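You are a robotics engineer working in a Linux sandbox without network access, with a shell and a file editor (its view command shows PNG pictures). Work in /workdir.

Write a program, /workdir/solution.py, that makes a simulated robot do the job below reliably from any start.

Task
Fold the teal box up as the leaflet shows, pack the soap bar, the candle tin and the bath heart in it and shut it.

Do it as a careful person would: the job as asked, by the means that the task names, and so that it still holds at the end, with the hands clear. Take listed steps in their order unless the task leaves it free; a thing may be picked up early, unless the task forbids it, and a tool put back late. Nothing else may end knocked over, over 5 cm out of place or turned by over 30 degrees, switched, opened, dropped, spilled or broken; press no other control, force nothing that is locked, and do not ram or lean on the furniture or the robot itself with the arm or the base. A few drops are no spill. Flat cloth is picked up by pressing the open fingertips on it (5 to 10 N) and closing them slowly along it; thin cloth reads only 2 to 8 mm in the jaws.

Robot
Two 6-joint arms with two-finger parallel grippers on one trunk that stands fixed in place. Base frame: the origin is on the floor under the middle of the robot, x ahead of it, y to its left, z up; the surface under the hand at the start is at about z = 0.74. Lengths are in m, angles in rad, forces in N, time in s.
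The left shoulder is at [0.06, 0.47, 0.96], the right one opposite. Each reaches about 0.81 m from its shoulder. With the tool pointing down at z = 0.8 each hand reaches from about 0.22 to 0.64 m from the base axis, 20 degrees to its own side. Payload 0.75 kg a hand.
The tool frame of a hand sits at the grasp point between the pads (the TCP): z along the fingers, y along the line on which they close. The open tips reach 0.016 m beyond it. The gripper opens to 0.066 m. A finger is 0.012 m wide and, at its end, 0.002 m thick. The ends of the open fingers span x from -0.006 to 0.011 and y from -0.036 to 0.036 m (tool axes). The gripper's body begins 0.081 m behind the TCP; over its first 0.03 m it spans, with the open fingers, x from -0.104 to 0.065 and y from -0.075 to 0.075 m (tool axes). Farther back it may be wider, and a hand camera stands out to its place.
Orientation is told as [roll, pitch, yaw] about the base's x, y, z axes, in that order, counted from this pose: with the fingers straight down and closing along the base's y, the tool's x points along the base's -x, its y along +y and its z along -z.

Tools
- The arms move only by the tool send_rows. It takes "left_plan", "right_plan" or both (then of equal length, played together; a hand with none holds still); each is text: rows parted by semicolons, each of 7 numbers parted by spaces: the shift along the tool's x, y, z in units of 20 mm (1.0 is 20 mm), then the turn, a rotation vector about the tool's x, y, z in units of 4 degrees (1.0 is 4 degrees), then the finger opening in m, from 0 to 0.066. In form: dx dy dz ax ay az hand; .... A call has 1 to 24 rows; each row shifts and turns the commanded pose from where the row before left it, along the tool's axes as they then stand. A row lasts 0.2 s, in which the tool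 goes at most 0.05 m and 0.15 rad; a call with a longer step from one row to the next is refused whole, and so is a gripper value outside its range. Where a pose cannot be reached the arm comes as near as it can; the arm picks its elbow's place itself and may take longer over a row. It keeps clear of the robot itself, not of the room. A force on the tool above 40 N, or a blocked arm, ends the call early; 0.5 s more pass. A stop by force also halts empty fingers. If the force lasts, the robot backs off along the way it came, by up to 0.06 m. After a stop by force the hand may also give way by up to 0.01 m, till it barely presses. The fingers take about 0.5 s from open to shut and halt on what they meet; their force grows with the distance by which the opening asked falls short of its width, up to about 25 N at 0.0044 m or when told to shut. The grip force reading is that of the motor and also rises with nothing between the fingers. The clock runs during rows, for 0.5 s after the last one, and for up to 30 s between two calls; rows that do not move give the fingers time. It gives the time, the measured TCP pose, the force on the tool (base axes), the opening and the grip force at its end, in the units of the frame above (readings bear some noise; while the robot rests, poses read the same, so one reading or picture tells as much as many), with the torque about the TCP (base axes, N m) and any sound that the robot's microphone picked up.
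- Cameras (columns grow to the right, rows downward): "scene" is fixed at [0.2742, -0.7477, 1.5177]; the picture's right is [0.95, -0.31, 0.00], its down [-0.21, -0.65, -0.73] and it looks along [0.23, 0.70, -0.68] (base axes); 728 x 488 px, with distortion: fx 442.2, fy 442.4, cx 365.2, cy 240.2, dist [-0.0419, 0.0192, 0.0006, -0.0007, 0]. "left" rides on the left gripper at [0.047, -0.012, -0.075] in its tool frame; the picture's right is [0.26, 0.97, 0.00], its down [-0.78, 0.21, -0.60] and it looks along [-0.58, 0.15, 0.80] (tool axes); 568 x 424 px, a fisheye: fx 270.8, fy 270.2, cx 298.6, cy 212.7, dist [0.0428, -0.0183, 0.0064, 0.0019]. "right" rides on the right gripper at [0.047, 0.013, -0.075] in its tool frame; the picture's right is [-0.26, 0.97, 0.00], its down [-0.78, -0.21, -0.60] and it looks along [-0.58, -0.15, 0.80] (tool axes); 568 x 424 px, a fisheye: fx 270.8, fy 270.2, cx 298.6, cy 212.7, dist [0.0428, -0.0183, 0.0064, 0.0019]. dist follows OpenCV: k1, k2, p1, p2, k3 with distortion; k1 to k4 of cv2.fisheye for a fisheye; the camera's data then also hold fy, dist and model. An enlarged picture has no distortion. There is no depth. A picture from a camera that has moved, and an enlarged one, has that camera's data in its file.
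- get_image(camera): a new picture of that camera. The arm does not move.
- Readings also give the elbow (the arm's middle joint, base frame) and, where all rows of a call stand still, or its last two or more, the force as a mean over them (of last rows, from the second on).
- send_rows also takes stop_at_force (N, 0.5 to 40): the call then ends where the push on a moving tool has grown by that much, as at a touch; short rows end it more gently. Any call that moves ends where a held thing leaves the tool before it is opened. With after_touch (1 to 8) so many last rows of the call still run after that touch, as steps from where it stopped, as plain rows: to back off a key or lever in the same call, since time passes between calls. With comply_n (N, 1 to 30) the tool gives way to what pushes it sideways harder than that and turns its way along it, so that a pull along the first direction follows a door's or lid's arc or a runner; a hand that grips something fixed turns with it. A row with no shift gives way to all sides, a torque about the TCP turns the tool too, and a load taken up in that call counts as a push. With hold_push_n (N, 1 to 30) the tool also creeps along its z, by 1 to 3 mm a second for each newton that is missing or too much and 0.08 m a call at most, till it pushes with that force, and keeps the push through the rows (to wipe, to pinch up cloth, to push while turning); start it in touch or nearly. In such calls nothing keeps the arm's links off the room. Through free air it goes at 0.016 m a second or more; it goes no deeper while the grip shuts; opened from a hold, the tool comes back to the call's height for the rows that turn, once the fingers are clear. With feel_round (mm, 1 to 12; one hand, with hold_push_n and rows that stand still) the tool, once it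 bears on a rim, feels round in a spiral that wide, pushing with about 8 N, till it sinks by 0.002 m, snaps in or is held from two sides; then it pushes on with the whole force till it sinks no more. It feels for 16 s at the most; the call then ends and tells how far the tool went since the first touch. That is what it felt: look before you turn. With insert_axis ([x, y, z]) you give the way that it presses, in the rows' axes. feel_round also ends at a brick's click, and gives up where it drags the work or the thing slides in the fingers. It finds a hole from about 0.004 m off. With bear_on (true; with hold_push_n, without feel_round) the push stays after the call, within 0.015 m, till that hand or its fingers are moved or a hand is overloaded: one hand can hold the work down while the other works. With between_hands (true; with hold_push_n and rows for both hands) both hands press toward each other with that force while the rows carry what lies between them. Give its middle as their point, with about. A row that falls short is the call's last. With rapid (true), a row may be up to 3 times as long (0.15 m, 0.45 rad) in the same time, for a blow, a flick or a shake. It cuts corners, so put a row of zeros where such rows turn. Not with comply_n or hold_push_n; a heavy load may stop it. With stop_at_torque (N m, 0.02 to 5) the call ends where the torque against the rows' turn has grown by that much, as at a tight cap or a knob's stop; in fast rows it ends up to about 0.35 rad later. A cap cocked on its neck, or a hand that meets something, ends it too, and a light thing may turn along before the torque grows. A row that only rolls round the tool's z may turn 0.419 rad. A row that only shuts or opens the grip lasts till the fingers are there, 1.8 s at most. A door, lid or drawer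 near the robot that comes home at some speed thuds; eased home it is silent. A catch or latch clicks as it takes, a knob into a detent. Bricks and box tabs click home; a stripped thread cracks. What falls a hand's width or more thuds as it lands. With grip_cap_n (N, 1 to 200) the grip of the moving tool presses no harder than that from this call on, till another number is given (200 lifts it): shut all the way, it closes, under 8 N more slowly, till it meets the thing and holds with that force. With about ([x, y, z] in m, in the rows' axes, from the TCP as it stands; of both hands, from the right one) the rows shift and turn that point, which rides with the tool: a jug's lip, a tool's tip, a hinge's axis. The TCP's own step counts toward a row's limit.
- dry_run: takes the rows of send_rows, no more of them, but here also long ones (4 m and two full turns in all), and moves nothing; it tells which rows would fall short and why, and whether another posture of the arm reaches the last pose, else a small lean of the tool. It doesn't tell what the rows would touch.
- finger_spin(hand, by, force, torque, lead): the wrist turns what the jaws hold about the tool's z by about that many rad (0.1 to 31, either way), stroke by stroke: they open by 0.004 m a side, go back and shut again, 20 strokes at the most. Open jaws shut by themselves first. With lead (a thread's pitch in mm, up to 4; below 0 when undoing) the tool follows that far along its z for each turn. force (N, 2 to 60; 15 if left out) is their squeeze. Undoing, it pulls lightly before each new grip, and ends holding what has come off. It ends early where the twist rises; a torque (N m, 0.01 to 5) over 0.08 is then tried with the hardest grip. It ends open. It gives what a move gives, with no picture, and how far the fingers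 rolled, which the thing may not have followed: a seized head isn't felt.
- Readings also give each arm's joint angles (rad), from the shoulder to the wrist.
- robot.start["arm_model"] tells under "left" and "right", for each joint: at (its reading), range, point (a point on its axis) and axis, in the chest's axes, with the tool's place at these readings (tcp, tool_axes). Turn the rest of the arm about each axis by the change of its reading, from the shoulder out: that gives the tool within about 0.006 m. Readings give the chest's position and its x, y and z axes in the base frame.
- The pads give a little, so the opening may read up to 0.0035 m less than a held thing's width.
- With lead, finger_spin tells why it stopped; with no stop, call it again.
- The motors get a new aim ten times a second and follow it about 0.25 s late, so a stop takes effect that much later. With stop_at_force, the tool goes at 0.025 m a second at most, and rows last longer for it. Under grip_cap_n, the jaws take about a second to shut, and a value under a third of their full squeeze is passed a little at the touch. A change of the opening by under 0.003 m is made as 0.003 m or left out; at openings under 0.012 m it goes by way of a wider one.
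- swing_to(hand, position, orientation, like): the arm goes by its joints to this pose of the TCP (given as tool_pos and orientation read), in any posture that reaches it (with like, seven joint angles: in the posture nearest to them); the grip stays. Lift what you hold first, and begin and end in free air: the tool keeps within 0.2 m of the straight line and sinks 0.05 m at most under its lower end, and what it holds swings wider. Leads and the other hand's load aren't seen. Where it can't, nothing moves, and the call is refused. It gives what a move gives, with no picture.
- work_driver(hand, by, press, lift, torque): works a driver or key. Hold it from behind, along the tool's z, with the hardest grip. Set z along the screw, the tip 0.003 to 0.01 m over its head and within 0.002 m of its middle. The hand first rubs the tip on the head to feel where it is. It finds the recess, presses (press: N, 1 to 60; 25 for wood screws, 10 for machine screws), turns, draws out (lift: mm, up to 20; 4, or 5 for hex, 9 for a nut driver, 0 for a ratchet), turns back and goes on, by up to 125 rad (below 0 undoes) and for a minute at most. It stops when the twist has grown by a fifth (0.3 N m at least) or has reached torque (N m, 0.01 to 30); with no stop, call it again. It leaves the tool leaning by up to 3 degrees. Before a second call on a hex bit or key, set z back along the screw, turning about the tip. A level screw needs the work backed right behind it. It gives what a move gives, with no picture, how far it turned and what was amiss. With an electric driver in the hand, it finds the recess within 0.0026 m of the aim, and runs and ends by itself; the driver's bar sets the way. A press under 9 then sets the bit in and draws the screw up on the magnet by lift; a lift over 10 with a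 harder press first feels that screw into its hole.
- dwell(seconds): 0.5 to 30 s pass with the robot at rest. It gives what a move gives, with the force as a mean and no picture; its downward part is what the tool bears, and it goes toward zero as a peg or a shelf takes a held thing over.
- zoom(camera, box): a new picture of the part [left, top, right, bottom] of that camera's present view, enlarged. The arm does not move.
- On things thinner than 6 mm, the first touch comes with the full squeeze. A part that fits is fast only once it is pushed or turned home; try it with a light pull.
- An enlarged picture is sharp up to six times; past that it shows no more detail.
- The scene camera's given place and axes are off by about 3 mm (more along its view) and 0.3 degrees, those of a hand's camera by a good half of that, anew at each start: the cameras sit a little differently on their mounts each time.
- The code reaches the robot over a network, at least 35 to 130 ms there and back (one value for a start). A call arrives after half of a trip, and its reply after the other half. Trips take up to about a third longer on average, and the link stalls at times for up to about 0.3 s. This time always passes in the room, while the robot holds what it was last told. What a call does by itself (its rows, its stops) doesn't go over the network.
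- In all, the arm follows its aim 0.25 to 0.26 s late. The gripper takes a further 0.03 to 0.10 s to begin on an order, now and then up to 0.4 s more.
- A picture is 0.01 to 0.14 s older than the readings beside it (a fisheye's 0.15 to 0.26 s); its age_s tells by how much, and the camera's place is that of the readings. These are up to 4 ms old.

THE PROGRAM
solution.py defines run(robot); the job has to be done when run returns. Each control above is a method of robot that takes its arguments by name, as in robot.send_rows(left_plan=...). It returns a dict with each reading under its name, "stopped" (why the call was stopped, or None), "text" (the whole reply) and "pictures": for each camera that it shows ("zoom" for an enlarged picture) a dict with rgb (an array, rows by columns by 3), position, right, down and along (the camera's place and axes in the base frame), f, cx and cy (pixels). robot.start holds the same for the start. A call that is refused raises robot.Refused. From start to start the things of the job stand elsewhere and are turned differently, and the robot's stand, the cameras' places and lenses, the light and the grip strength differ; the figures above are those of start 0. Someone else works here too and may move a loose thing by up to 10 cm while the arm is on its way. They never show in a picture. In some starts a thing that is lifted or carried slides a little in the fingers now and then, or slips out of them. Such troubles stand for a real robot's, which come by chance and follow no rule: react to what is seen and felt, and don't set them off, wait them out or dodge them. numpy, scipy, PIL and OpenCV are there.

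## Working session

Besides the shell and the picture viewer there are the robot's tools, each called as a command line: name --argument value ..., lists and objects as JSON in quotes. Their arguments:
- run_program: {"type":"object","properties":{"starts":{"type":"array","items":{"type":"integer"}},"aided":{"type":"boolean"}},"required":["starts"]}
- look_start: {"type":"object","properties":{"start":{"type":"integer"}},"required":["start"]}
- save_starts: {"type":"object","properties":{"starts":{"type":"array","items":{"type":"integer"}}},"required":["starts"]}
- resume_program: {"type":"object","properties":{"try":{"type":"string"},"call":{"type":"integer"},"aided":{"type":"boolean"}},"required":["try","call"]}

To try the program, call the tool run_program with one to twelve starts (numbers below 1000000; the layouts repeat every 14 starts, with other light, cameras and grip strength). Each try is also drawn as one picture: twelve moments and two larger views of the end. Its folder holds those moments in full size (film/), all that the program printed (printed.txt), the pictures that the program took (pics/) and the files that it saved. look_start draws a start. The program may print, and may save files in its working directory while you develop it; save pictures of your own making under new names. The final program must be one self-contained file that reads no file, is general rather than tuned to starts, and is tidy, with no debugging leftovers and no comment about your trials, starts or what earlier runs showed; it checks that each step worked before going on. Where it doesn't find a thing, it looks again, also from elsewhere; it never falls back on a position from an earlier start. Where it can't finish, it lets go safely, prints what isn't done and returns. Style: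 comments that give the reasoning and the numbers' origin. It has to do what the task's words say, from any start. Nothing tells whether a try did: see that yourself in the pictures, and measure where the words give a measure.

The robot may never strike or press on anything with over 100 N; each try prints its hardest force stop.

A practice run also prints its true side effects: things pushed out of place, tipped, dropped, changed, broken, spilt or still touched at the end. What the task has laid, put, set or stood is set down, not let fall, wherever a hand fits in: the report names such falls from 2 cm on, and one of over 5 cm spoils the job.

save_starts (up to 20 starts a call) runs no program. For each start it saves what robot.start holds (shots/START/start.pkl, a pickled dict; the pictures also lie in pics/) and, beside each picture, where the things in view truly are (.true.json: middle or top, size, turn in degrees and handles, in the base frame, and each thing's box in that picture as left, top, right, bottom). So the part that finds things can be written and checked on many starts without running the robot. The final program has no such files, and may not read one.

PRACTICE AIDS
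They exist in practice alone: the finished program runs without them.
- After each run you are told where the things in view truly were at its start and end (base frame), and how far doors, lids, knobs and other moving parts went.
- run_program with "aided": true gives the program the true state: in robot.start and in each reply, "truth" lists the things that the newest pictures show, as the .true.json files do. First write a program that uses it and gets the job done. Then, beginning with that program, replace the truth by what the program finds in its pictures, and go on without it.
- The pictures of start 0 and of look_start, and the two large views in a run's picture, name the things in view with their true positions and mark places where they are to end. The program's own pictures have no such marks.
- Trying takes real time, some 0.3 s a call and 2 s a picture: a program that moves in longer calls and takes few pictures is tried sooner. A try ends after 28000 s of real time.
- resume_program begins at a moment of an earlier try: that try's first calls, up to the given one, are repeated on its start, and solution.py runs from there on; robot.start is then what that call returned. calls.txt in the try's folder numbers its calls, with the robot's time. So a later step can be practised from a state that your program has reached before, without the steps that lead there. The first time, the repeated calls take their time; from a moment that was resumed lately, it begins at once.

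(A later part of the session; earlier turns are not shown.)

View /workdir/pics/s.png

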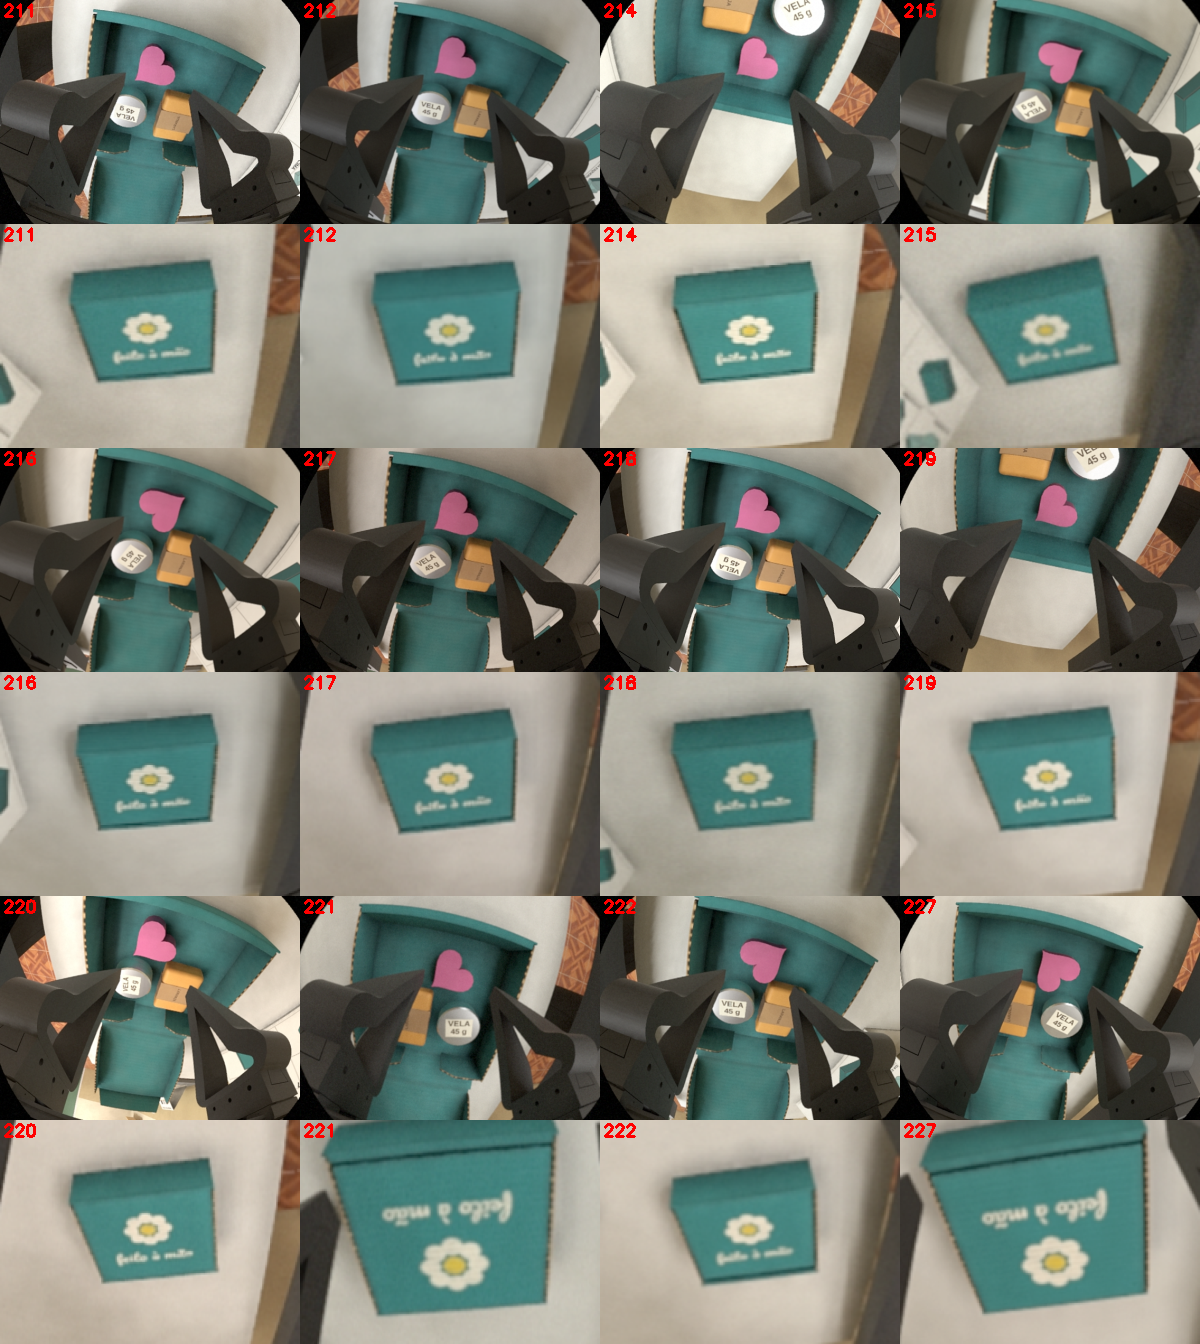

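```bash
cd /workdir && cat new/a_geometry.py new/b_motion.py
```

```text
"""Fold the teal mailer box, pack the soap bar, the candle tin and the bath heart in it, and shut it.

The flat blank first serves as a target to calibrate the arms and the cameras. From then on a loop looks at the box,
fits a model of its hinged panels to the pictures and does the first step that is still missing, so that every step is
checked, and done again if it did not take. Card springs back, so each crease is folded well past its final angle
while the other hand holds the box.

Lengths are in m and forces in N, but places on the blank are in mm; angles of creases and leans are in degrees.
"""
import itertools
import re
from collections import Counter
from functools import partial
from typing import NamedTuple

import cv2
import numpy as np
from scipy.ndimage import binary_fill_holes
from scipy.optimize import least_squares
from scipy.spatial.distance import cdist
from scipy.spatial.transform import Rotation

HANDS = ('left', 'right')
SIGN = {'left': 1, 'right': -1}      # the side of y on which each arm stands
TABLE = 0.74
OPEN = 0.066
TIP = 0.016                          # the finger ends lie this far beyond the TCP ...
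TIP_X = 0.0035                       # ... and their middle this far along the tool's x
UP = np.array([0., 0., 1.])
HANGING = np.diag([-1., 1., -1.])    # the tool's axes at orientation (0, 0, 0)


class Trouble(Exception):
    """A step went wrong; the hands back off and the box is looked at again."""


class Stuck(Exception):
    """The job cannot go on."""


# ---------------------------------------------------------------- poses

def turn(vector):
    """Rotation matrix of a rotation vector."""
    return cv2.Rodrigues(np.array(vector, float))[0]


def turn_of(matrix):
    return Rotation.from_matrix(matrix).as_rotvec()


def unit(vector):
    return vector / np.linalg.norm(vector)


def wrap(angle):
    return (angle + np.pi) % (2 * np.pi) - np.pi


def cos_sin(degrees):
    return np.cos(np.radians(degrees)), np.sin(np.radians(degrees))


def compass(vector):
    return np.degrees(np.arctan2(vector[1], vector[0]))


def other(hand):
    return HANDS[1 - HANDS.index(hand)]


class Pose(NamedTuple):
    """A goal for a hand: TCP, tool axes, finger opening, and the force and torque that it is to exert there."""
    p: np.ndarray
    R: np.ndarray
    gap: float = 0.
    load: np.ndarray = np.zeros(6)

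    def moved(self, shift):
        """Shifted, and without load."""
        return Pose(self.p + shift, self.R, self.gap)

    def above(self, height):
        return self.moved(UP * height)

    def slack(self):
        return self.above(0)

    def opened(self, gap):
        return self._replace(gap=gap)

    def pushing(self, point, force):
        return self._replace(load=self.load + np.r_[force, np.cross(point - self.p, force)])

    def towards(self, goal, part):
        return Pose(self.p + part * (goal.p - self.p), self.R @ turn(part * turn_of(self.R.T @ goal.R)),
                    self.gap + part * (goal.gap - self.gap), self.load + part * (goal.load - self.load))

    def apart(self, goal):
        """Distance and angle to another pose."""
        return np.linalg.norm(goal.p - self.p), np.linalg.norm(turn_of(self.R.T @ goal.R))


def pointing(heading, lean, roll=0.):
    """Tool axes with the fingers leaning from straight down towards a compass heading."""
    return turn(UP * np.radians(heading)) @ turn([0, -np.radians(lean), 0]) @ HANGING @ turn(UP * np.radians(roll))


def closing(line, lean=0., flip=1, down=-UP):
    """Tool axes that close along a line; the fingers point `down` as far as they can, then lean about that line."""
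    y = unit(line) * flip
    z = turn(unit(line) * np.radians(lean)) @ unit(down - y * (y @ down))
    return np.c_[np.cross(y, z), y, z]


def tip_at(point, R, gap=0., pad=None):
    """Pose with the middle of the finger ends at a point; with `pad`, the end of the finger that faces that way."""
    offset = R @ [TIP_X, 0, TIP]
    if pad is not None:
        offset = offset - R[:, 1] * np.sign(R[:, 1] @ pad) * gap / 2
    return Pose(point - offset, R, gap)


def corner_drop(R, pad=None):
    """How far the lowest corner of a leaning finger end (about 10 by 2 mm) lies under the point placed by tip_at."""
    across = abs(R[2, 1]) if pad is None else max(0, R[2, 1] * np.sign(R[:, 1] @ pad))
    return 0.0052 * abs(R[2, 0]) + 0.0017 * across


# ---------------------------------------------------------------- the box

HALF = 0.0015     # half the thickness of the board


class Panel(NamedTuple):
    parent: str
    crease: np.ndarray     # a point on the crease that joins it to its parent
    axis: np.ndarray       # it folds up about this direction
    outline: np.ndarray


def blank_panels():
    """The die-cut blank, measured in enlarged pictures: u across (+u is side 'R'), v from the front to the lid."""
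    def mirrored(points):
        return [(-u, v) for u, v in points[::-1]]

    def add(name, parent, crease, outward, points):
        panels[name] = Panel(parent, np.r_[crease, 0] / 1000, np.cross(np.r_[outward, 0], UP),
                             np.c_[points, np.zeros(len(points))] / 1000)

    panels = {}
    for name, parent, v, half in (
            ('floor', None, 0, [(86.5, -91.5), (86.5, 91.5)]),
            ('front', 'floor', -91.5, [(87.5, -142.6), (87.5, -91.5)]),
            ('top', 'front', -142.6, [(83.5, -149.3), (83.5, -142.6)]),
            ('inner', 'top', -149.3,
             [(29.5, -197.3), (32, -200.3), (62, -200.3), (64.8, -197.3), (80.2, -197.3), (83.3, -149.3)]),
            ('back', 'floor', 91.5, [(86.3, 91.5), (86.3, 142.6)]),
            ('lid', 'back', 142.6, [(81.9, 142.6), (81.9, 315.6)]),
            ('flap', 'lid', 315.6, [(76.5, 315.6), (64.8, 357.6)])):
        add(name, parent, (0, v), (0, np.sign(v)), half + mirrored(half))
    for sign, side, arrange in ((1, 'R', list), (-1, 'L', mirrored)):
        add('side' + side, 'floor', (86.5 * sign, 0), (sign, 0),
            arrange([(86.5, -88.3), (136.8, -88.3), (136.8, 88.3), (86.5, 88.3)]))
        add('front ear' + side, 'side' + side, (112 * sign, -88.3), (0, -1),
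            arrange([(89.7, -146.8), (124.9, -146.8), (134.8, -127.3), (134.8, -88.3), (89.7, -88.3)]))
        add('back ear' + side, 'side' + side, (112 * sign, 88.3), (0, 1),
            arrange([(89.7, 88.3), (134.8, 88.3), (134.8, 126), (124.9, 146), (89.7, 146)]))
        add('wing' + side, 'lid', (81.9 * sign, 229), (sign, 0),
            arrange([(81.9, 148.3), (90.3, 150.6), (98.8, 156.3), (107.3, 165.7), (115.8, 179), (124.2, 195.4),
                     (124.2, 291.2), (81.9, 308)]))
    return panels


PANELS = blank_panels()
PANEL_LOW = np.array([panel.outline.min(0) for panel in PANELS.values()])
PANEL_HIGH = np.array([panel.outline.max(0) for panel in PANELS.values()])


class Box:
    """The floor's place on the table (x, y, yaw in rad) and the creases' angles (0 flat, 90 folded)."""

    def __init__(self, pose, angles=()):
        self.pose = np.array(pose, float)
        self.angles = {**dict.fromkeys(PANELS, 0.), **dict(angles)}
        self.frames = {'floor': (np.r_[self.pose[:2], TABLE + HALF], turn(UP * self.pose[2]))}
        for name, panel in PANELS.items():
            if panel.parent:
                origin, R = self.frames[panel.parent]
                fold = turn(panel.axis * np.radians(self.angles[name]))
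                self.frames[name] = origin + R @ (panel.crease - fold @ panel.crease), R @ fold

    def __getitem__(self, name):
        return self.angles[name]

    def folded(self, angles=(), **more):
        return Box(self.pose, {**self.angles, **dict(angles), **more})

    def placed(self, pose):
        return Box(pose, self.angles)

    def at(self, name, u, v, w=0.):
        """The point of a panel that lies at (u, v) on the flat blank, w mm towards the inside from mid-board."""
        origin, R = self.frames[name]
        return origin + R @ [u, v, w] / 1000

    def axes(self, name):
        return self.frames[name][1]

    @property
    def lid_angle(self):
        """Between the lid and the table."""
        return self['back'] + self['lid']

    def local(self, point):
        """(u, v) in mm of a point over the table."""
        return ((np.r_[point[:2], 0] - self.frames['floor'][0]) @ self.axes('floor'))[:2] * 1000

    def crease(self, name, along=0.):
        """A point `along` mm on a panel's crease, and there the parent's outward direction and inner normal."""
        panel = PANELS[name]
        origin, R = self.frames[panel.parent]
        return origin + R @ (panel.crease + np.abs(panel.axis) * along / 1000), R @ np.cross(UP, panel.axis), R[:, 2]

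    def corners(self):
        return np.vstack([origin + PANELS[name].outline @ R.T for name, (origin, R) in self.frames.items()])

    def distance(self, points, leave_out=()):
        """From each point to the nearest panel, taken as its bounding rectangle."""
        nearest = np.full(points.shape[:-1], 1.)
        for (name, (origin, R)), low, high in zip(self.frames.items(), PANEL_LOW, PANEL_HIGH):
            if name not in leave_out:
                local = (points - origin) @ R
                nearest = np.minimum(nearest, np.linalg.norm(local - np.clip(local, low, high), axis=-1))
        return nearest


def depth_of(name):
    """From a panel's crease to its far edge."""
    panel = PANELS[name]
    return ((panel.outline - panel.crease) @ np.cross(UP, panel.axis)).max()


def rim_pieces(length):
    """The outlines in pieces: start, end, outward direction, panel number, and whether the piece is a cut edge."""
    pieces = []
    for number, (name, panel) in enumerate(PANELS.items()):
        creases = [p for p in PANELS.values() if p.parent == name or (p is panel and p.parent)]
        for a, b in zip(panel.outline, np.roll(panel.outline, -1, 0)):
            cut = not any(np.abs(np.cross([a - p.crease, b - p.crease], p.axis)).max() < 1e-4 for p in creases)
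            points = np.linspace(a, b, int(np.linalg.norm(b - a) / length) + 2)
            pieces += [(p, q, np.cross(unit(b - a), UP), number, cut) for p, q in zip(points, points[1:])]
    return [np.array(column) for column in zip(*pieces)]


# ---------------------------------------------------------------- the arms

JOINTS = [0, 1, 3, 4, 5, 6]     # the third of the seven joint readings never moves
# Measured on the arms: how far each joint stops short of its aim by friction, and its stiffness in N m / rad.
FRICTION = np.radians([0.30, 0.55, 0.50, 0.20, 0.15, 0.30])
STIFFNESS = np.array([78., 240, 245, 42, 75, 20])


class Chain:
    """Kinematics of one arm, from robot.start['arm_model']."""

    def __init__(self, start, hand):
        model, axes, chest = start['arm_model'][hand], np.array(start['chest axes']), np.array(start['chest position'])
        self.zero, self.limits = np.array(model['at'])[JOINTS], np.array(model['range'])[JOINTS]
        self.points = np.array(model['point'])[JOINTS] @ axes + chest
        self.axes = np.array([unit(axis) for axis in np.array(model['axis'])[JOINTS] @ axes])
        left, _, right = np.linalg.svd((np.array(model['tool_axes']) @ axes).T)
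        self.tool = Pose(np.array(model['tcp']) @ axes + chest, left @ right)

    def forward(self, q):
        """The tool's pose and its Jacobian."""
        R, shift, points, axes = np.eye(3), np.zeros(3), [], []
        for point, axis, angle in zip(self.points, self.axes, q - self.zero):
            points.append(R @ point + shift)
            axes.append(R @ axis)
            step = turn(axis * angle)
            shift, R = shift + R @ (point - step @ point), R @ step
        pose = Pose(R @ self.tool.p + shift, R @ self.tool.R)
        return pose, np.vstack([np.cross(axes, pose.p - points).T, np.transpose(axes)])

    def pose(self, q):
        return self.forward(q)[0]

    def inverse(self, goal, q, rounds=30):
        """Joint angles near q for a pose, and what is left of the error (a radian counts as the hand's 0.2 m)."""
        for _ in range(rounds):
            pose, J = self.forward(q)
            error = np.r_[goal.p - pose.p, 0.2 * turn_of(goal.R @ pose.R.T)]
            if np.linalg.norm(error) < 2e-5:
                break
            J[3:] *= 0.2
            step = np.linalg.solve(J.T @ J + 1e-5 * np.eye(6), J.T @ error)
            q = np.clip(q + step * min(1, 0.4 / np.abs(step).max()), *self.limits.T)
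        return q, np.linalg.norm(error)


class Row(NamedTuple):
    command: Pose          # what the robot is told, in the frame of its own readings
    aim: np.ndarray        # the joint readings that this should lead to
    sense: np.ndarray      # the way each joint last turned
    load: np.ndarray


class Arm:
    """One arm's readings, and what is known of their errors."""

    def __init__(self, start, hand):
        self.hand, self.chain = hand, Chain(start, hand)
        self.offset = np.zeros(6)     # true joint angles minus their readings
        self.mount = np.zeros(6)      # shift and turn of the camera on the hand
        self.sag = np.zeros(6)        # how far the joints have lately come to rest short of their command
        self.read(start)
        self.halt(OPEN)

    def read(self, reply):
        def get(name):
            return np.array(reply[f'{self.hand}_{name}'], float)
        self.reading = Pose(get('tool_pos'), Rotation.from_euler('xyz', get('orientation')).as_matrix() @ HANGING)
        # The pose is told more finely than the joint angles, so it is used to refine them.
        self.q = self.chain.inverse(self.reading, get('joint angles')[JOINTS], 4)[0]
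        self.width, self.squeeze, self.force = float(get('gripper_width')), get('gripper_force'), get('contact_force')

    def halt(self, gap):
        """After a stop the robot's command is where the hand stands."""
        self.row = Row(self.reading.opened(gap), self.q, np.zeros(6), np.zeros(6))

    def tool(self):
        """Where the hand truly is."""
        return self.chain.pose(self.q + self.offset).opened(self.width)

    def goal(self):
        """Where it was last sent."""
        return self.chain.pose(self.row.aim + self.offset)._replace(gap=self.row.command.gap, load=self.row.load)

    def nearest_to(self, pose):
        """About as near to a pose close by as the joints allow."""
        return self.chain.pose(self.chain.inverse(pose, self.q + self.offset, 2)[0]).opened(pose.gap)

    def lag(self):
        """How far the hand has stayed behind its goal, against the way that it pushes."""
        return (self.goal().p - self.tool().p) @ unit(self.row.load[:3])

    def tip(self, pad=None):
        tool = self.tool()
        return tool.p - tip_at(np.zeros(3), tool.R, tool.gap, pad).p

    def rows(self, poses):
        """Commands that lead the soft joints by their sag, by their friction and by what the wanted push bends."""
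        aim, sense, rows = self.row.aim, self.row.sense, []
        resting = aim if self.row.load.any() else self.q
        for pose in poses:
            true, error = self.chain.inverse(pose, aim + self.offset)
            if error > 0.004:
                raise Trouble(f'the {self.hand} hand cannot reach its goal')
            aim = true - self.offset
            moving = np.abs(aim - resting) > 0.0006
            sense, resting = np.where(moving, np.sign(aim - resting), sense), np.where(moving, aim, resting)
            lead = self.sag + FRICTION * sense + self.chain.forward(true)[1].T @ pose.load / STIFFNESS
            rows.append(Row(self.chain.pose(aim + lead).opened(np.clip(pose.gap, 0, OPEN)), aim, sense, pose.load))
        return rows

    def plan_text(self, rows):
        lines = []
        for a, b in zip([self.row] + rows, rows):
            a, b = a.command, b.command
            numbers = np.r_[a.R.T @ (b.p - a.p) / 0.02, np.degrees(turn_of(a.R.T @ b.R)) / 4, b.gap]
            lines.append(' '.join(f'{x:.5f}' for x in numbers))
        return '; '.join(lines)


def pieces_needed(pairs, metres, radians):
    """Into how many steps the longest of some moves has to be cut; a push grows by 6 N a step at most."""
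    sizes = [max(np.r_[np.divide(a.apart(b), (metres, radians)), np.linalg.norm(b.load[:3] - a.load[:3]) / 6])
             for a, b in pairs]
    return max(1, int(np.ceil(max(sizes))))


class Rig:
    """The robot, addressed in the true base frame."""

    def __init__(self, robot):
        self.robot = robot
        self.arms = {hand: Arm(robot.start, hand) for hand in HANDS}
        self.scene_error = np.zeros(6)
        self.clicks = 0

    def call(self, tool, **arguments):
        try:
            reply = getattr(self.robot, tool)(**arguments)
        except self.robot.Refused as refusal:
            raise Trouble(f'{tool} was refused: {refusal}') from refusal
        self.clicks += sum(line.count('click') for line in reply['text'].split('\n') if line.startswith('heard'))
        if tool != 'get_image':
            for arm in self.arms.values():
                arm.read(reply)
        return reply

    def wait(self, seconds):
        self.call('dwell', seconds=seconds)

    def move(self, paths, speed=0.1, spin=0.55, rest=0, learn=True, cap=None, carrying=False):
        """Play a pose or a list of poses for each hand, together, then `rest` rows that stand still.

        A hand that is left out keeps its push. With `learn`, hands that end free and unloaded update their sag.
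        """
        paths = {**{hand: arm.goal() for hand, arm in self.arms.items() if arm.row.load.any()}, **paths}
        paths = {hand: [path] if isinstance(path, Pose) else path for hand, path in paths.items()}
        poses = {hand: [self.arms[hand].goal()] for hand in paths}
        for leg in range(max(map(len, paths.values()))):
            ends = {hand: (poses[hand][-1], path[min(leg, len(path) - 1)]) for hand, path in paths.items()}
            count = pieces_needed(ends.values(), speed * 0.2, spin * 0.2)
            for hand, (a, b) in ends.items():
                poses[hand] += [a.towards(b, (k + 1) / count) for k in range(count)]
        arms = [self.arms[hand] for hand in paths]
        todo = list(zip(*(arm.rows(poses[arm.hand][1:] + poses[arm.hand][-1:] * rest) for arm in arms)))
        while todo:
            before = [arm.q for arm in arms]
            todo = self.send(arms, todo, cap, carrying)
        for arm, q in zip(arms, before):
            blocked = arm.goal().apart(arm.tool())[0] > 0.02
            if learn and not blocked and not arm.row.load.any():
                # A joint that hardly moved may just be stuck in its friction, so its error counts less.
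                gain = np.where(np.abs(arm.q - q) > 0.002, 0.6, 0.4)
                arm.sag = np.clip(arm.sag + gain * (arm.row.aim - arm.q), -0.03, 0.03)

    def send(self, arms, todo, cap, carrying):
        """Send as many of the rows as one call takes; gives back the others."""
        split, last = [], [arm.row for arm in arms]
        for rows in todo:
            # The lead jumps where a joint turns round, which may take a row over its limits of 0.05 m and 0.15 rad.
            count = pieces_needed([(a.command, b.command) for a, b in zip(last, rows)], 0.048, 0.145)
            split += [[b._replace(command=a.command.towards(b.command, (k + 1) / count).opened(b.command.gap))
                       for a, b in zip(last, rows)] for k in range(count)]
            last = rows
        size = int(np.ceil(len(split) / np.ceil(len(split) / 24)))
        plans = {f'{arm.hand}_plan': arm.plan_text(list(rows)) for arm, rows in zip(arms, zip(*split[:size]))}
        reply = self.call('send_rows', **plans, **({'grip_cap_n': cap} if cap else {}))
        for arm, row in zip(arms, split[size - 1]):
            arm.row = row
        stop = reply['stopped'] or ('a pose is out of reach' if 'out of reach' in reply['text'] else None)
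        if not stop:
            return split[size:]
        where = re.search(r'row (\d+)', stop)
        if 'left the tool' in stop and where and not carrying:
            # Card that slides off a finger stops the call like a lost load; go on from that row.
            for arm in self.arms.values():
                arm.row = arm.row._replace(command=arm.reading.opened(arm.row.command.gap))
            return split[min(int(where.group(1)), size - 1):]
        for arm in self.arms.values():
            arm.halt(arm.row.command.gap if carrying else arm.width)
        raise Trouble(stop)

    def picture(self, name):
        picture = self.call('get_image', camera=name)['pictures'][name]
        return View(name, picture, self.arms.get(name)).posed(self)
```

```bash
cd /workdir && cat new/c_vision.py | head -330
```

```text
# ---------------------------------------------------------------- pictures

# The outline of a shut finger in the tool's axes, as the hand's camera shows it.
FINGER_CORNERS = np.array([[-3, 0, 16], [10, 3, 16], [20, 28, -28], [-24, 0, -64], [-24, 45, -64], [22, 0, -78],
                           [22, 45, -78]]) / 1000


def disc(radius):
    return cv2.getStructuringElement(cv2.MORPH_ELLIPSE, (2 * radius + 1,) * 2)


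def thick(mask, radius):
    """A mask without its thin parts."""
    return cv2.morphologyEx(mask.astype(np.uint8), cv2.MORPH_OPEN, disc(radius))


def sample(image, pixels):
    """An image's values at an array of pixels; 0 outside."""
    flat = pixels.reshape(-1, 2).astype(np.float32)
    rows = np.vstack([flat, np.zeros((-len(flat) % 1000, 2), np.float32)]).reshape(-1, 1000, 2)
    values = cv2.remap(image.astype(np.float32, copy=False), rows, None, cv2.INTER_LINEAR)
    return values.ravel()[:len(flat)].reshape(pixels.shape[:-1])


def camera_on(tool, lens, mount):
    """A hand camera's place, from its nominal place on the tool and the error of its mount."""
    return Pose(tool.p + tool.R @ (lens.p + mount[:3]), tool.R @ turn(mount[3:]) @ lens.R)


def corrected(camera, error):
    return Pose(camera.p + error[:3], turn(error[3:]) @ camera.R)


class View:
    """A picture with its camera, sorted by colour."""

    def __init__(self, name, picture, arm=None):
        self.name, self.fisheye, self.dist = name, picture['model'] == 'fisheye', np.array(picture['dist'])
        self.focal, self.centre = np.array([picture['f'], picture['fy']]), np.array([picture['cx'], picture['cy']])
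        self.told = self.camera = Pose(np.array(picture['position']),
                                       np.array([picture['right'], picture['down'], picture['along']]).T)
        if arm:
            tool = arm.reading
            self.q, self.lens = arm.q, Pose(tool.R.T @ (self.told.p - tool.p), tool.R.T @ self.told.R)
        rgb = cv2.GaussianBlur(picture['rgb'].astype(np.float32), (0, 0), 0.7)
        # The table is the large, bright and nearly grey part of every picture, so it gives the white balance.
        light = rgb.mean(-1)
        grey = np.ptp(rgb, axis=-1) < 0.25 * light
        self.rgb = rgb / np.median(rgb[grey & (light > 0.75 * np.percentile(light[grey], 90))], axis=0)
        self.light = self.rgb.mean(-1)
        self.cyan = self.rgb[..., 1:].mean(-1) - self.rgb[..., 0]
        # This ratio is 0 on the table, about 0.5 on teal in light and in shade, and below 0 on the brown cut edges.
        tint = self.cyan / (self.light + 0.06)
        self.teal = np.clip(tint / 0.37, 0, 1)
        self.table = (np.abs(tint) < 0.12) & (self.light > 0.55)
        # Fingers, arms, the gifts and the lid's print tell nothing about the box.
        solid = self.teal > 0.6
        foreign = thick(~solid & (~self.table | binary_fill_holes(solid)), 3)
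        if arm:     # the glossy fingers can mirror the teal and the table
            foreign |= self.fingers(arm.width)
        self.known = 1 - cv2.dilate(foreign, disc(3)).astype(np.float32)
        self.open = np.ones_like(self.known)

    def fingers(self, gap):
        mask = np.zeros(self.light.shape, np.uint8)
        edges = np.vstack([np.linspace(a, b, 6) for a, b in itertools.combinations(FINGER_CORNERS, 2)])
        for side in (1, -1):
            pixels = self.project((edges + [0, gap / 2, 0]) * [1, side, 1], self.lens)
            cv2.fillConvexPoly(mask, cv2.convexHull(np.round(pixels).astype(np.int32)), 1)
        return mask

    def posed(self, rig):
        """Put the camera where the calibration says."""
        if self.name == 'scene':
            self.camera = corrected(self.told, rig.scene_error)
        else:
            arm = rig.arms[self.name]
            self.camera = camera_on(arm.chain.pose(self.q + arm.offset), self.lens, arm.mount)
        return self

    def project(self, points, camera=None):
        camera, d = camera or self.camera, self.dist
        x, y, z = np.moveaxis((points - camera.p) @ camera.R, -1, 0)
        if self.fisheye:
            r = np.hypot(x, y) + 1e-12
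            angle = np.arctan2(r, z)
            s = np.minimum(angle, 1.6) ** 2
            k = angle * (1 + s * (d[0] + s * (d[1] + s * (d[2] + s * d[3])))) / r
            x, y = x * k, y * k
        else:
            x, y = x / np.maximum(z, 1e-3), y / np.maximum(z, 1e-3)
            s = np.minimum(x * x + y * y, 2.)
            k = 1 + s * (d[0] + s * (d[1] + s * d[4]))
            x, y = x * k + 2 * d[2] * x * y + d[3] * (s + 2 * x * x), y * k + d[2] * (s + 2 * y * y) + 2 * d[3] * x * y
        return np.stack([x, y], -1) * self.focal + self.centre

    def votes(self, blur):
        """+1 on teal, -1 on the table, 0 on all else."""
        return cv2.GaussianBlur((2 * self.teal - 1) * self.known, (0, 0), blur)

    def ignore(self, tiles):
        ahead = ((tiles - self.camera.p) @ self.camera.R[:, 2] > 0).all(1)
        for tile in np.round(self.project(tiles[ahead])).astype(np.int32):
            cv2.fillConvexPoly(self.open, tile, 0)
        self.known *= self.open

    def hide(self, foot, gift):
        """Leave a gift out of what counts for or against the box: the tin's pale label would pass for table."""
        rim = [np.r_[np.multiply(cos_sin(angle), gift.radius + 0.006), z]
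               for angle in range(0, 360, 20) for z in (0, gift.height)]
        cv2.fillConvexPoly(self.known, cv2.convexHull(np.round(self.project(foot + rim)).astype(np.int32)), 0)


# ---------------------------------------------------------------- following the box

RIM_FROM, RIM_TO, RIM_OUT, RIM_PANEL, RIM_CUT = rim_pieces(0.02)    # short enough to stay straight in a fisheye


def draw_box(view, box, corner, size, scale):
    """A part of the view as it should look: 255 on the box's teal faces, 0 round it."""
    origins, axes = map(np.array, zip(*box.frames.values()))
    eye = np.einsum('kij,ki->kj', axes, view.camera.p - origins)
    a, b = (origins[RIM_PANEL] + np.einsum('nij,nj->ni', axes[RIM_PANEL], end) for end in (RIM_FROM, RIM_TO))
    near = (axes[:, :, 2] * HALF * np.sign(eye[:, 2:]))[RIM_PANEL]
    edges = (view.project(np.stack([a + near, b + near, b - near, a - near], 1)) - corner + 0.5) * scale - 0.5
    edges = np.round(edges * 16).astype(np.int32)
    facing = ((eye[RIM_PANEL] - RIM_FROM) * RIM_OUT).sum(1) > 0
    cut = facing & RIM_CUT
    # A cut edge is hidden where the line from it to the camera goes through a panel.
    middle = np.einsum('kij,nki->nkj', axes, (a + b)[cut, None] / 2 - origins)
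    part = middle[..., 2] / (middle[..., 2] - eye[:, 2])
    hit = middle + part[..., None] * (eye - middle)
    inside = ((hit > PANEL_LOW) & (hit < PANEL_HIGH))[..., :2].all(-1)
    hidden = ((part > 0) & (part < 1) & (np.abs(middle[..., 2]) > 0.001) & inside).any(1)
    image = np.zeros((int(size[1] * scale), int(size[0] * scale)), np.uint8)
    for number in range(len(PANELS)):
        cv2.fillPoly(image, [edges[RIM_PANEL == number, 0]], 255, shift=4)
    brown = np.zeros_like(image)
    for canvas, quads in ((image, edges[facing & ~RIM_CUT]), (brown, edges[cut][~hidden])):
        for quad in quads:
            cv2.fillConvexPoly(canvas, quad, 255, shift=4)
    # A cut edge is only a pixel or two wide, so that teal behind it blurs into it.
    return np.where(brown > 0, image // 2, image)


def silhouette(view, box):
    return draw_box(view, box, 0, view.teal.shape[::-1], 1) > 0


def wrongness(views, box, tolerance=0.005):
    """The share of the box's visible area in which model and pictures disagree over more than the tolerance."""
    wrong = area = 0
    for view in views:
        drawn, seen = silhouette(view, box), view.teal > 0.5
        radius = round(tolerance / 2 * np.clip(view.focal[0] / box.distance(view.camera.p), 800, 3200))
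        wrong += (thick(drawn != seen, radius) * view.known).sum()
        area += ((drawn | seen) * view.known).sum()
    return wrong / (area + 6000)


class Comparison:
    """Compares drawings of the box with the views round its believed place, `coarse` pixels to a cell."""

    def __init__(self, views, box, coarse):
        self.coarse, self.parts = coarse, []
        for view in views:
            pixels = view.project(box.corners())
            corner = np.maximum(pixels.min(0) - 16 * coarse, 0).astype(int)
            size = (np.minimum(pixels.max(0) + 16 * coarse, view.teal.shape[::-1]) - corner).astype(int) // 4 * 4
            if size.min() >= 16:
                window = np.s_[corner[1]:corner[1] + size[1], corner[0]:corner[0] + size[0]]
                self.parts.append((view, corner, size, *(self.cells(x[window], size) for x in (view.teal, view.known))))

    def cells(self, image, size):
        return cv2.resize(image, tuple(size // self.coarse), interpolation=cv2.INTER_AREA).astype(np.float32)

    def errors(self, box):
        errors = [np.zeros(1)]
        for view, corner, size, teal, known in self.parts:
            drawn = self.cells(draw_box(view, box, corner, size, 2 / self.coarse), size) / 255
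            errors.append(cv2.GaussianBlur((drawn - teal) * known, (0, 0), 1.2).ravel())
        return np.concatenate(errors) * self.coarse

    def cost(self, box):
        return np.square(self.errors(box)).sum()


def fit_box(views, box, doubts):
    """Gauss-Newton, coarse to fine, for the pose and for the creases in `doubts` (how far off each may be)."""
    names = list(doubts)
    x = first = np.r_[box.pose, [box[name] for name in names]]
    # What the pictures do not show stays as believed; one doubt's worth of change weighs as much as 3 wrong pixels.
    prior = 3 / np.r_[0.01, 0.01, 0.06, list(doubts.values())] ** 2

    def model(x):
        return Box(x[:3], {**box.angles, **dict(zip(names, x[3:]))})

    for coarse in (4, 2, 1):
        comparison = Comparison(views, model(x), coarse)
        # Each of these steps moves the box's outline by about a cell.
        step = coarse * np.r_[0.0008, 0.0008, 0.004, [0.4 if name in ('back', 'lid') else 1.5 for name in names]]

        def cost(x):
            return comparison.cost(model(x)) + prior @ (x - first) ** 2

        for _ in range(8):
            J = np.array([comparison.errors(model(x + d)) - comparison.errors(model(x - d)) for d in np.diag(step)]) / 2
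            change = step * np.linalg.solve(J @ J.T + np.diag(prior * step ** 2),
                                            J @ comparison.errors(model(x)) + prior * step * (x - first))
            costs = [cost(x - k * change) for k in (0, 0.5, 1, 2)]
            x = x - (0, 0.5, 1, 2)[np.argmin(costs)] * change
            if costs[0] - min(costs) < 1:
                break
    return model(x)


def scan_creases(views, box, names):
    """Try each of these creases through its whole range, since a fold may have taken or not."""
    comparison = Comparison(views, box, 2)
    for name in names:
        low, step = (-60 if 'ear' in name else 0), (3 if name in ('back', 'lid') else 5)
        box = min((box.folded({name: angle}) for angle in np.r_[box[name], low:125:step]),
                  key=lambda trial: comparison.cost(trial) + 0.2 * abs(trial[name] - box[name]))
    return box


def search_box(views, box, reach, twist):
    """The pose within `reach` (m) and `twist` (degrees) that puts most of the box on teal."""
    votes = [view.votes(3) for view in views]
    shape = box.placed([0, 0, 0])
    points = np.array([shape.at(name, *1000 * (low + (high - low) * [a, b, 0])[:2])
                       for name, low, high in zip(PANELS, PANEL_LOW, PANEL_HIGH)
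                       for a, b in itertools.product((0.15, 0.5, 0.85), repeat=2)])
    pose = box.pose
    for reach, step, twist, twist_step in ((reach, 0.02, twist, 8), (0.02, 0.004, 8, 2)):
        shifts = np.array(list(itertools.product(np.arange(-reach, reach + 1e-6, step), repeat=2))) + pose[:2]
        found = []
        for yaw in pose[2] + np.radians(np.arange(-twist, twist + 1, twist_step)):
            placed = points @ turn(UP * yaw).T + np.c_[shifts, np.zeros(len(shifts))][:, None]
            score = sum(sample(image, view.project(placed)).sum(1) for view, image in zip(views, votes))
            found.append((score.max(), *shifts[score.argmax()], yaw))
        pose = max(found)[1:]
    return box.placed(pose)


# ---------------------------------------------------------------- calibration

def blank_outline():
    """Points along the flat blank's upper edge, with their outward directions."""
    start, end, out, _, _ = rim_pieces(0.005)
    points = (start + end) / 2
    outlines = [(panel.outline[:, :2] * 1000).astype(np.float32) for panel in PANELS.values()]
    free = [all(cv2.pointPolygonTest(outline, tuple(probe[:2]), False) < 0 for outline in outlines)
            for probe in (points + out * 0.006) * 1000]
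    return points[free] + UP * HALF, out[free]


def find_edges(view, pixels, normals, reach):
    """Along each normal the point where teal gives way to the table, and whether there is a clear one."""
    steps = np.arange(-reach - 3, reach + 3.1, 0.5)
    probes = pixels[:, None] + normals[:, None] * steps[:, None]
    profile = sample(view.cyan, probes)
    fall = profile[:, :-8] - profile[:, 8:]
    start = np.clip(fall.argmax(1), 2, fall.shape[1] - 3) - 2
    window = np.take_along_axis(profile, start[:, None] + np.arange(13), 1)
    high, low = window[:, :1], window[:, -1:]
    share = np.clip((window - low) / np.maximum(high - low, 0.01), 0, 1).sum(1)
    edges = pixels + normals * (steps[start] + 0.5 * share - 0.25)[:, None]
    beyond = sample(view.light, edges[:, None] + normals[:, None] * np.arange(2, 10)[:, None]).max(1)
    in_picture = (sample(view.open, probes) > 0.99).all(1)
    return edges, in_picture & ((high - low > 0.1) & (low < 0.4 * high))[:, 0] & (beyond > 0.55)


class Sighting(NamedTuple):
    view: View
    camera: Pose           # relative to the blank
    weight: np.ndarray     # makes the error of that pose one of unit variance
    support: int           # outline points that fit


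def sight_blank(view, box):
    """Where the camera is relative to the flat blank, from its outline; None if that does not fit."""
    origin, R = box.frames['floor']
    points, out = blank_outline()
    points, out = points @ R.T + origin, out @ R.T
    error = np.zeros(6)
    for reach in (16, 10, 6, 4, 3):
        camera = corrected(view.camera, error)
        pixels = view.project(points, camera)
        along = view.project(points + np.cross(UP, out) * 0.001, camera) - pixels
        normals = along[:, ::-1] * [-1, 1] / (np.linalg.norm(along, axis=1)[:, None] + 1e-12)
        edges, clear = find_edges(view, pixels, normals, reach)
        if clear.sum() < 30:
            return None

        def residuals(error):
            off = view.project(points[clear], corrected(view.camera, error)) - edges[clear]
            return np.r_[(off * normals[clear]).sum(1), error[:3] / 0.02, error[3:] / 0.1]

        fit = least_squares(residuals, error, loss='cauchy', f_scale=max(0.5, reach / 6))
        error = fit.x
    support = int((np.abs(fit.fun[:-6]) < 0.7).sum())
    if support < max(60, 0.8 * clear.sum()):
        return None
    # Edges are good to 0.6 pixels; besides, a hand bends by about 0.5 mm and 0.13 degrees from pose to pose.
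    to_blank = np.kron(np.eye(2), R.T)
    variance = to_blank @ np.linalg.inv(fit.jac.T @ fit.jac) @ to_blank.T * 0.6 ** 2
    variance += np.diag([0.0005] * 3 + [0.0022] * 3) ** 2 * (view.name != 'scene')
    camera = corrected(view.camera, error)
    return Sighting(view, Pose(R.T @ (camera.p - origin), R.T @ camera.R),
                    np.linalg.cholesky(np.linalg.inv(variance)).T, support)


def adjust(rig, sightings):
    """Fit the joints' offsets and the cameras' errors to all sightings. Gives the blank and the sightings' misfits."""
    # The errors to expect: joint offsets and camera mount of each arm, then the scene camera's place.
    arm_spread = np.r_[np.radians([1.2, 0.5, 0.5, 3, 1.2, 2.5]), 0.0015, 0.0015, 0.0025, [0.003] * 3]
    spread = np.r_[arm_spread, arm_spread, [0.004] * 3, [0.005] * 3]

    def residuals(x):
        origin, R, parts = np.r_[x[30:32], TABLE + HALF], turn(UP * x[32]), [x[:30] / spread]
        for view, seen, weight, _ in sightings:
            if view.name == 'scene':
                camera = corrected(view.told, x[24:30])
            else:
                offset, mount = x[:24].reshape(2, 2, 6)[HANDS.index(view.name)]
                camera = camera_on(rig.arms[view.name].chain.pose(view.q + offset), view.lens, mount)
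            parts.append(weight @ np.r_[R.T @ (camera.p - origin) - seen.p, turn_of(R.T @ camera.R @ seen.R.T)])
        return np.concatenate(parts)
```

```bash
cd /workdir && cat new/c_vision.py | tail -n +331
```

```text
    left, right = rig.arms['left'], rig.arms['right']
    camera, seen = sightings[0].view.posed(rig).camera, sightings[0].camera
    R = camera.R @ seen.R.T
    start = np.r_[left.offset, left.mount, right.offset, right.mount, rig.scene_error,
                  (camera.p - R @ seen.p)[:2], np.arctan2(R[1, 0], R[0, 0])]
    fit = least_squares(residuals, start, loss='soft_l1', f_scale=2., x_scale=np.r_[spread, 0.003, 0.003, 0.01],
                        max_nfev=25)
    left.offset, left.mount, right.offset, right.mount, rig.scene_error = fit.x[:30].reshape(5, 6)
    return Box(fit.x[30:]), np.sqrt(np.square(fit.fun[30:]).reshape(-1, 6).mean(1))


# ---------------------------------------------------------------- the other things on the table

CELL = 0.002
GRID = np.stack(np.broadcast_arrays(np.arange(0.1, 0.82, CELL)[:, None], np.arange(-0.68, 0.68, CELL), TABLE), -1)


class Gift(NamedTuple):
    width: float       # between the jaws
    length: float
    height: float
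    radius: float      # of the circle round it
    spot: tuple        # its place on the box's floor: mm towards the robot, mm towards the lid
    bounds: tuple      # within which it may come to lie: least and greatest of each of these
    across: bool       # whether the jaws close across the box there


# The spots leave room for the fingers; the bounds leave 10 mm along the walls for the wings and the flap to come down.
GIFTS = {'soap bar': Gift(0.050, 0.075, 0.024, 0.044, (-23, 22), (-45, -16, 5, 42), True),
         'candle tin': Gift(0.052, 0.052, 0.027, 0.027, (42, 22), (20, 48, 10, 50), False),
         'bath heart': Gift(0.044, 0.046, 0.022, 0.028, (22, -41), (-45, 45, -52, -20), True)}


class Find(NamedTuple):
    point: np.ndarray     # on the table, under the gift's middle
    lines: list           # along which the jaws can close on it
    range: float          # from the camera that saw it


def from_above(view, image, height):
    """An image laid on the grid, `height` over the table; 0 where it is seen at less than 30 degrees."""
    points = GRID + UP * height
    steep = np.linalg.norm(points - view.camera.p, axis=-1) < 2 * (view.camera.p[2] - TABLE - height)
    return sample(image, view.project(points)) * steep


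def beyond_outline(name, x, y):
    """How far points lie outside a gift's outline; x is a line through its middle along which the jaws can close."""
    if name == 'soap bar':
        return np.maximum(np.abs(x) - GIFTS[name].width / 2, np.abs(y) - GIFTS[name].length / 2)
    # The heart is a square of 29 mm with half discs on two sides, which shift its middle by 4.5 mm each way.
    low, high = np.minimum(x, y) + 0.0045, np.maximum(x, y) + 0.0045
    return np.hypot(np.maximum(high - 0.0145, 0), low) - 0.0145


def find_coloured(view, name, expected):
    """The orange soap or the pink heart: a patch of that colour and size with table or box all round it."""
    gift, (red, green, blue) = GIFTS[name], np.moveaxis(view.rgb, -1, 0)
    if name == 'soap bar':     # with its brown band, but without the brownish shadows
        colour = ((red - blue > 0.17 * red + 0.11) & (red - green > 0.12 * red + 0.02)
                  & (green - blue > 0.25 * (red - blue)))
    else:
        colour = (red - green > 0.2 * red + 0.02) & (blue > green)
    colour = thick(colour, 2)
    # Only the footprint is covered both when the picture is laid on the table and when on the gift's top.
    low, high = from_above(view, colour, 0.001) > 0.5, from_above(view, colour, gift.height - 0.001) > 0.5
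    ground = from_above(view, view.table | (view.teal > 0.5), 0.001) > 0.5
    count, labels = cv2.connectedComponents(low.astype(np.uint8))
    lines = np.array([[*cos_sin(angle), 0] for angle in range(0, 360, 3)])
    for label in range(1, count):
        patch = labels == label
        points = GRID[patch & high]
        if not 0.55 < len(points) * CELL ** 2 / (gift.width * gift.length) < 1.4:
            continue
        border = (cv2.dilate(patch.astype(np.uint8), disc(6)) > cv2.dilate(patch.astype(np.uint8), disc(3)))
        middle = points.mean(0)
        along, aside = (points - middle) @ lines.T, (points - middle) @ np.cross(UP, lines).T
        best = np.maximum(beyond_outline(name, along, aside) + CELL, 0).sum(0).argmin()
        width, length = np.ptp(along[:, best]) + CELL, np.ptp(aside[:, best])
        fits = abs(width - gift.width) < 0.008 and abs(length - gift.length) < 0.011
        # The border tells a gift from the floor's tiles, though in a shadow more than half of it is too dark to count.
        if fits and (ground[border].mean() > 0.3 or expected is not None and np.linalg.norm(middle - expected) < 0.03):
            # The heart is held between a flank and a lobe, as its tip would slip off the narrow pad.
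            grips = [lines[best]] + [np.cross(UP, lines[best])] * (name == 'bath heart')
            return Find(middle, grips, np.linalg.norm(middle - view.camera.p))
    return None


def label_match(image):
    """Over the grid: the correlation with the tin's label, 33 by 25 mm, on its lid, in the best of all turns."""
    plain = cv2.morphologyEx(image.astype(np.float32), cv2.MORPH_CLOSE, disc(1))     # without the print
    x, y = np.mgrid[-12:13, -12:13] * CELL
    lid = (np.hypot(x, y) < 0.0235).astype(np.float32)
    mean, square = (cv2.filter2D(values, -1, lid / lid.sum()) for values in (plain, plain ** 2))
    match = 0
    for c, s in map(cos_sin, range(0, 180, 10)):
        inside = np.minimum(0.0165 - np.abs(x * c + y * s), 0.0125 - np.abs(y * c - x * s))
        label = np.clip(inside / CELL + 0.5, 0, 1)
        label = (label - label[lid > 0].mean()) / label[lid > 0].std() * lid / lid.sum()
        match = np.maximum(match, cv2.filter2D(plain, -1, label))
    return match / np.sqrt(np.abs(square - mean ** 2) + 0.03 ** 2)


def find_tin(view, expected):
    """The tin mirrors its surroundings and has no colour of its own: look for its pale label within a darker circle."""
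    gift = GIFTS['candle tin']
    red, blue = (from_above(view, view.rgb[..., k] * view.open, gift.height) for k in (0, 2))
    red, blue = np.minimum([red, blue], 1.3)     # glints
    # On a lid that shines as brightly as the label, that still stands out by its cream colour.
    match = np.maximum(label_match(red), label_match(2 * red - 1.5 * blue))
    slopes = [np.gradient(cv2.GaussianBlur(np.log(channel + 0.1), (0, 0), 0.6)) for channel in (red, blue)]
    circle, radius = 0, gift.width / 2 / CELL - 0.3
    for c, s in map(cos_sin, range(0, 360, 15)):
        # An edge that runs along the circle counts for it, up to a step of 5 % a cell; one across it counts against.
        radial, tangential = (np.minimum(sum(np.abs(a * dx + b * dy) for dx, dy in slopes) / 0.1, 1)
                              for a, b in ((c, s), (-s, c)))
        shift = np.float32([[1, 0, -radius * s], [0, 1, -radius * c]])
        circle = circle + cv2.warpAffine(radial - tangential, shift, radial.shape[::-1]) / 24
    pale = (np.ptp(view.rgb, axis=-1) < 0.3 * view.light) & (view.light > 0.5)
    score = match * circle * (cv2.blur(from_above(view, pale, gift.height), (11, 11)) > 0.5)
    if expected is not None:
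        score *= 1 + (np.linalg.norm(GRID - expected, axis=-1) < 0.02)
    i, j = np.unravel_index(score.argmax(), score.shape)
    if score[i, j] < 0.28:     # the tin scores 0.4 from close by and 0.6 from afar, other things 0.2 at most
        return None
    peak = np.s_[max(i - 2, 0):i + 3, max(j - 2, 0):j + 3]
    weights = np.maximum(score[peak] - 0.7 * score[i, j], 0)
    middle = np.average(GRID[peak].reshape(-1, 3), 0, weights.ravel())
    return Find(middle, [np.r_[cos_sin(angle), 0] for angle in range(0, 180, 30)],
                np.linalg.norm(middle - view.camera.p))


def find_gift(view, name, expected=None):
    return find_tin(view, expected) if name == 'candle tin' else find_coloured(view, name, expected)


def find_on_edge(views, gift, box, free):
    """A gift that stands on its edge in the `free` part of the grid, with the way that its top faces as the line."""
    slopes, sharp, seen = [], 0, 2     # so that a single view counts for little
    for view in views:
        clear = view.open * (1 - cv2.dilate(thick(view.light < 0.3, 8) | silhouette(view, box), disc(8)))
        slopes.append(np.gradient(np.log(view.light + 0.1)) * clear)
        sharp, seen = sharp + from_above(view, np.hypot(*slopes[-1]) > 0.03, 0.02), seen + from_above(view, clear, 0.02)
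    # Unlike a shadow it shows sharp edges, and in every view at the same place; it scores about 0.35.
    share = cv2.GaussianBlur(sharp / seen * free, (0, 0), 8)
    if share.max() < 0.18:
        return None
    shifts = np.array(list(itertools.product(range(-21, 22, 3), range(-21, 22, 3), [0]))) / 1000
    feet = GRID.reshape(-1, 3)[share.argmax()] + shifts

    def rim(line, size=1.):
        c, s = np.multiply(cos_sin(np.arange(0, 361, 15)), size)
        face = np.outer(c, np.cross(UP, line)) * gift.length + np.outer(1 + s, UP) * gift.width
        return (face + line * gift.height) / 2

    def fit(line):
        score = 0
        for (view, slope), side in itertools.product(zip(views, slopes), (line, -line)):
            pixels = view.project(feet[:, None] + rim(side))
            x, y = np.moveaxis(np.gradient(pixels, axis=1), -1, 0)
            down, right = (sample(part, pixels) / np.hypot(x, y) for part in slope)
            across, along = np.minimum(np.abs([right * y - down * x, right * x + down * y]), 0.04).sum(2)
            score = score + across - along
        return score.max(), feet[score.argmax()], line

    def contrast(side):
        """The top is the face with the print. A face that no view shows counts as between plain and printed."""
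        points = foot + np.array([rim(side, size) for size in (0.15, 0.3, 0.45)])
        spreads = [sample(np.hypot(*slope), view.project(points)).mean() for view, slope in zip(views, slopes)
                   if unit(view.camera.p - foot) @ side > 0.3]
        return max(spreads, default=0) or 0.04

    _, foot, line = max((fit(np.r_[cos_sin(angle), 0]) for angle in range(0, 180, 10)), key=lambda x: x[0])
    return Find(foot, [max(line, -line, key=contrast)], 1.)


class Leaflet:
    """A card on an easel, 0.42 by 0.3 m, that leans back by 28 degrees; given by the middle of its lower edge."""
    SIZE = np.array([0.21, 0.3])

    def __init__(self, x, y, yaw):
        self.foot = np.array([x, y, TABLE])
        c, s = cos_sin(28)
        self.axes = turn(UP * yaw) @ np.array([[0, 1, 0], [s, 0, c], [-c, 0, s]]).T     # along, up the card, out of it

    def points(self, along, up):
        return self.foot + np.multiply.outer(along, self.axes[:, 0]) + np.multiply.outer(up, self.axes[:, 1])

    def tiles(self):
        """The card with 3 cm to spare sideways, in small pieces, since a part of it may lie behind a camera."""
        grid = self.points(*np.meshgrid(np.linspace(-0.24, 0.24, 13), np.linspace(0, 0.315, 9)))
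        return np.stack([grid[:-1, :-1], grid[:-1, 1:], grid[1:, 1:], grid[1:, :-1]], 2).reshape(-1, 4, 3)

    def distance(self, points):
        local = (points - self.foot) @ self.axes
        local[..., 0] = np.abs(local[..., 0])
        return np.linalg.norm(np.maximum(local - np.r_[self.SIZE + 0.01, 0], 0), axis=-1)


def find_leaflet(views, box):
    """The leaflet's drawings are teal too: find the leaning plane on which they coincide in all the views."""
    maps = []
    for view in views:
        free = view.known * (1 - cv2.dilate(silhouette(view, box).astype(np.uint8), disc(8)))
        maps.append((cv2.GaussianBlur(view.teal, (0, 0), 1.5) * free, free))
    along, up = np.meshgrid(np.arange(-0.4, 0.4, 0.008), np.arange(0.01, 0.3, 0.008))

    def agreement(x, yaw):
        points = Leaflet(x, 0, yaw).points(along, up)
        teal, free = np.sum([[sample(image, view.project(points)) for image in pair]
                             for view, pair in zip(views, maps)], 0)
        # Pairs of views that both show teal at a point count for the plane, pairs that differ against it.
        return (teal * np.maximum(teal - 0.7, 0) - 0.5 * teal * (free - teal)), points

    x, yaw = 0.64, 0.
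    for reach, places, twist, turns in ((0.2, 21, 0.35, 11), (0.02, 7, 0.05, 3)):
        planes = itertools.product(x + np.linspace(-reach, reach, places), yaw + np.linspace(-twist, twist, turns))
        x, yaw = max(planes, key=lambda plane: agreement(*plane)[0].sum())
    score, points = agreement(x, yaw)
    if (score > 0.5).sum() < 40:
        return None
    middle = Leaflet(x, 0, yaw).points(np.percentile(along[score > 0.5], [2, 98]).mean(), 0.)
    return Leaflet(*middle[:2], yaw)


def table_map(views):
    """Over the grid: how far it is to the nearest cell that is not seen to be table."""
    votes = 0
    for view in views:
        # The robot is dark and may hide either; only the coloured floor and walls speak against the table.
        coloured = (view.cyan < -0.15 * view.light - 0.02) & (view.light > 0.2)
        votes += from_above(view, (view.table & (view.light > 0.7) | (view.teal > 0.5)) * 1. - coloured, 0)
    table = binary_fill_holes(cv2.GaussianBlur(votes, (0, 0), 3) > 0.3)
    return cv2.distanceTransform(np.pad(table, 1).astype(np.uint8), cv2.DIST_L2, 5)[1:-1, 1:-1] * CELL
```

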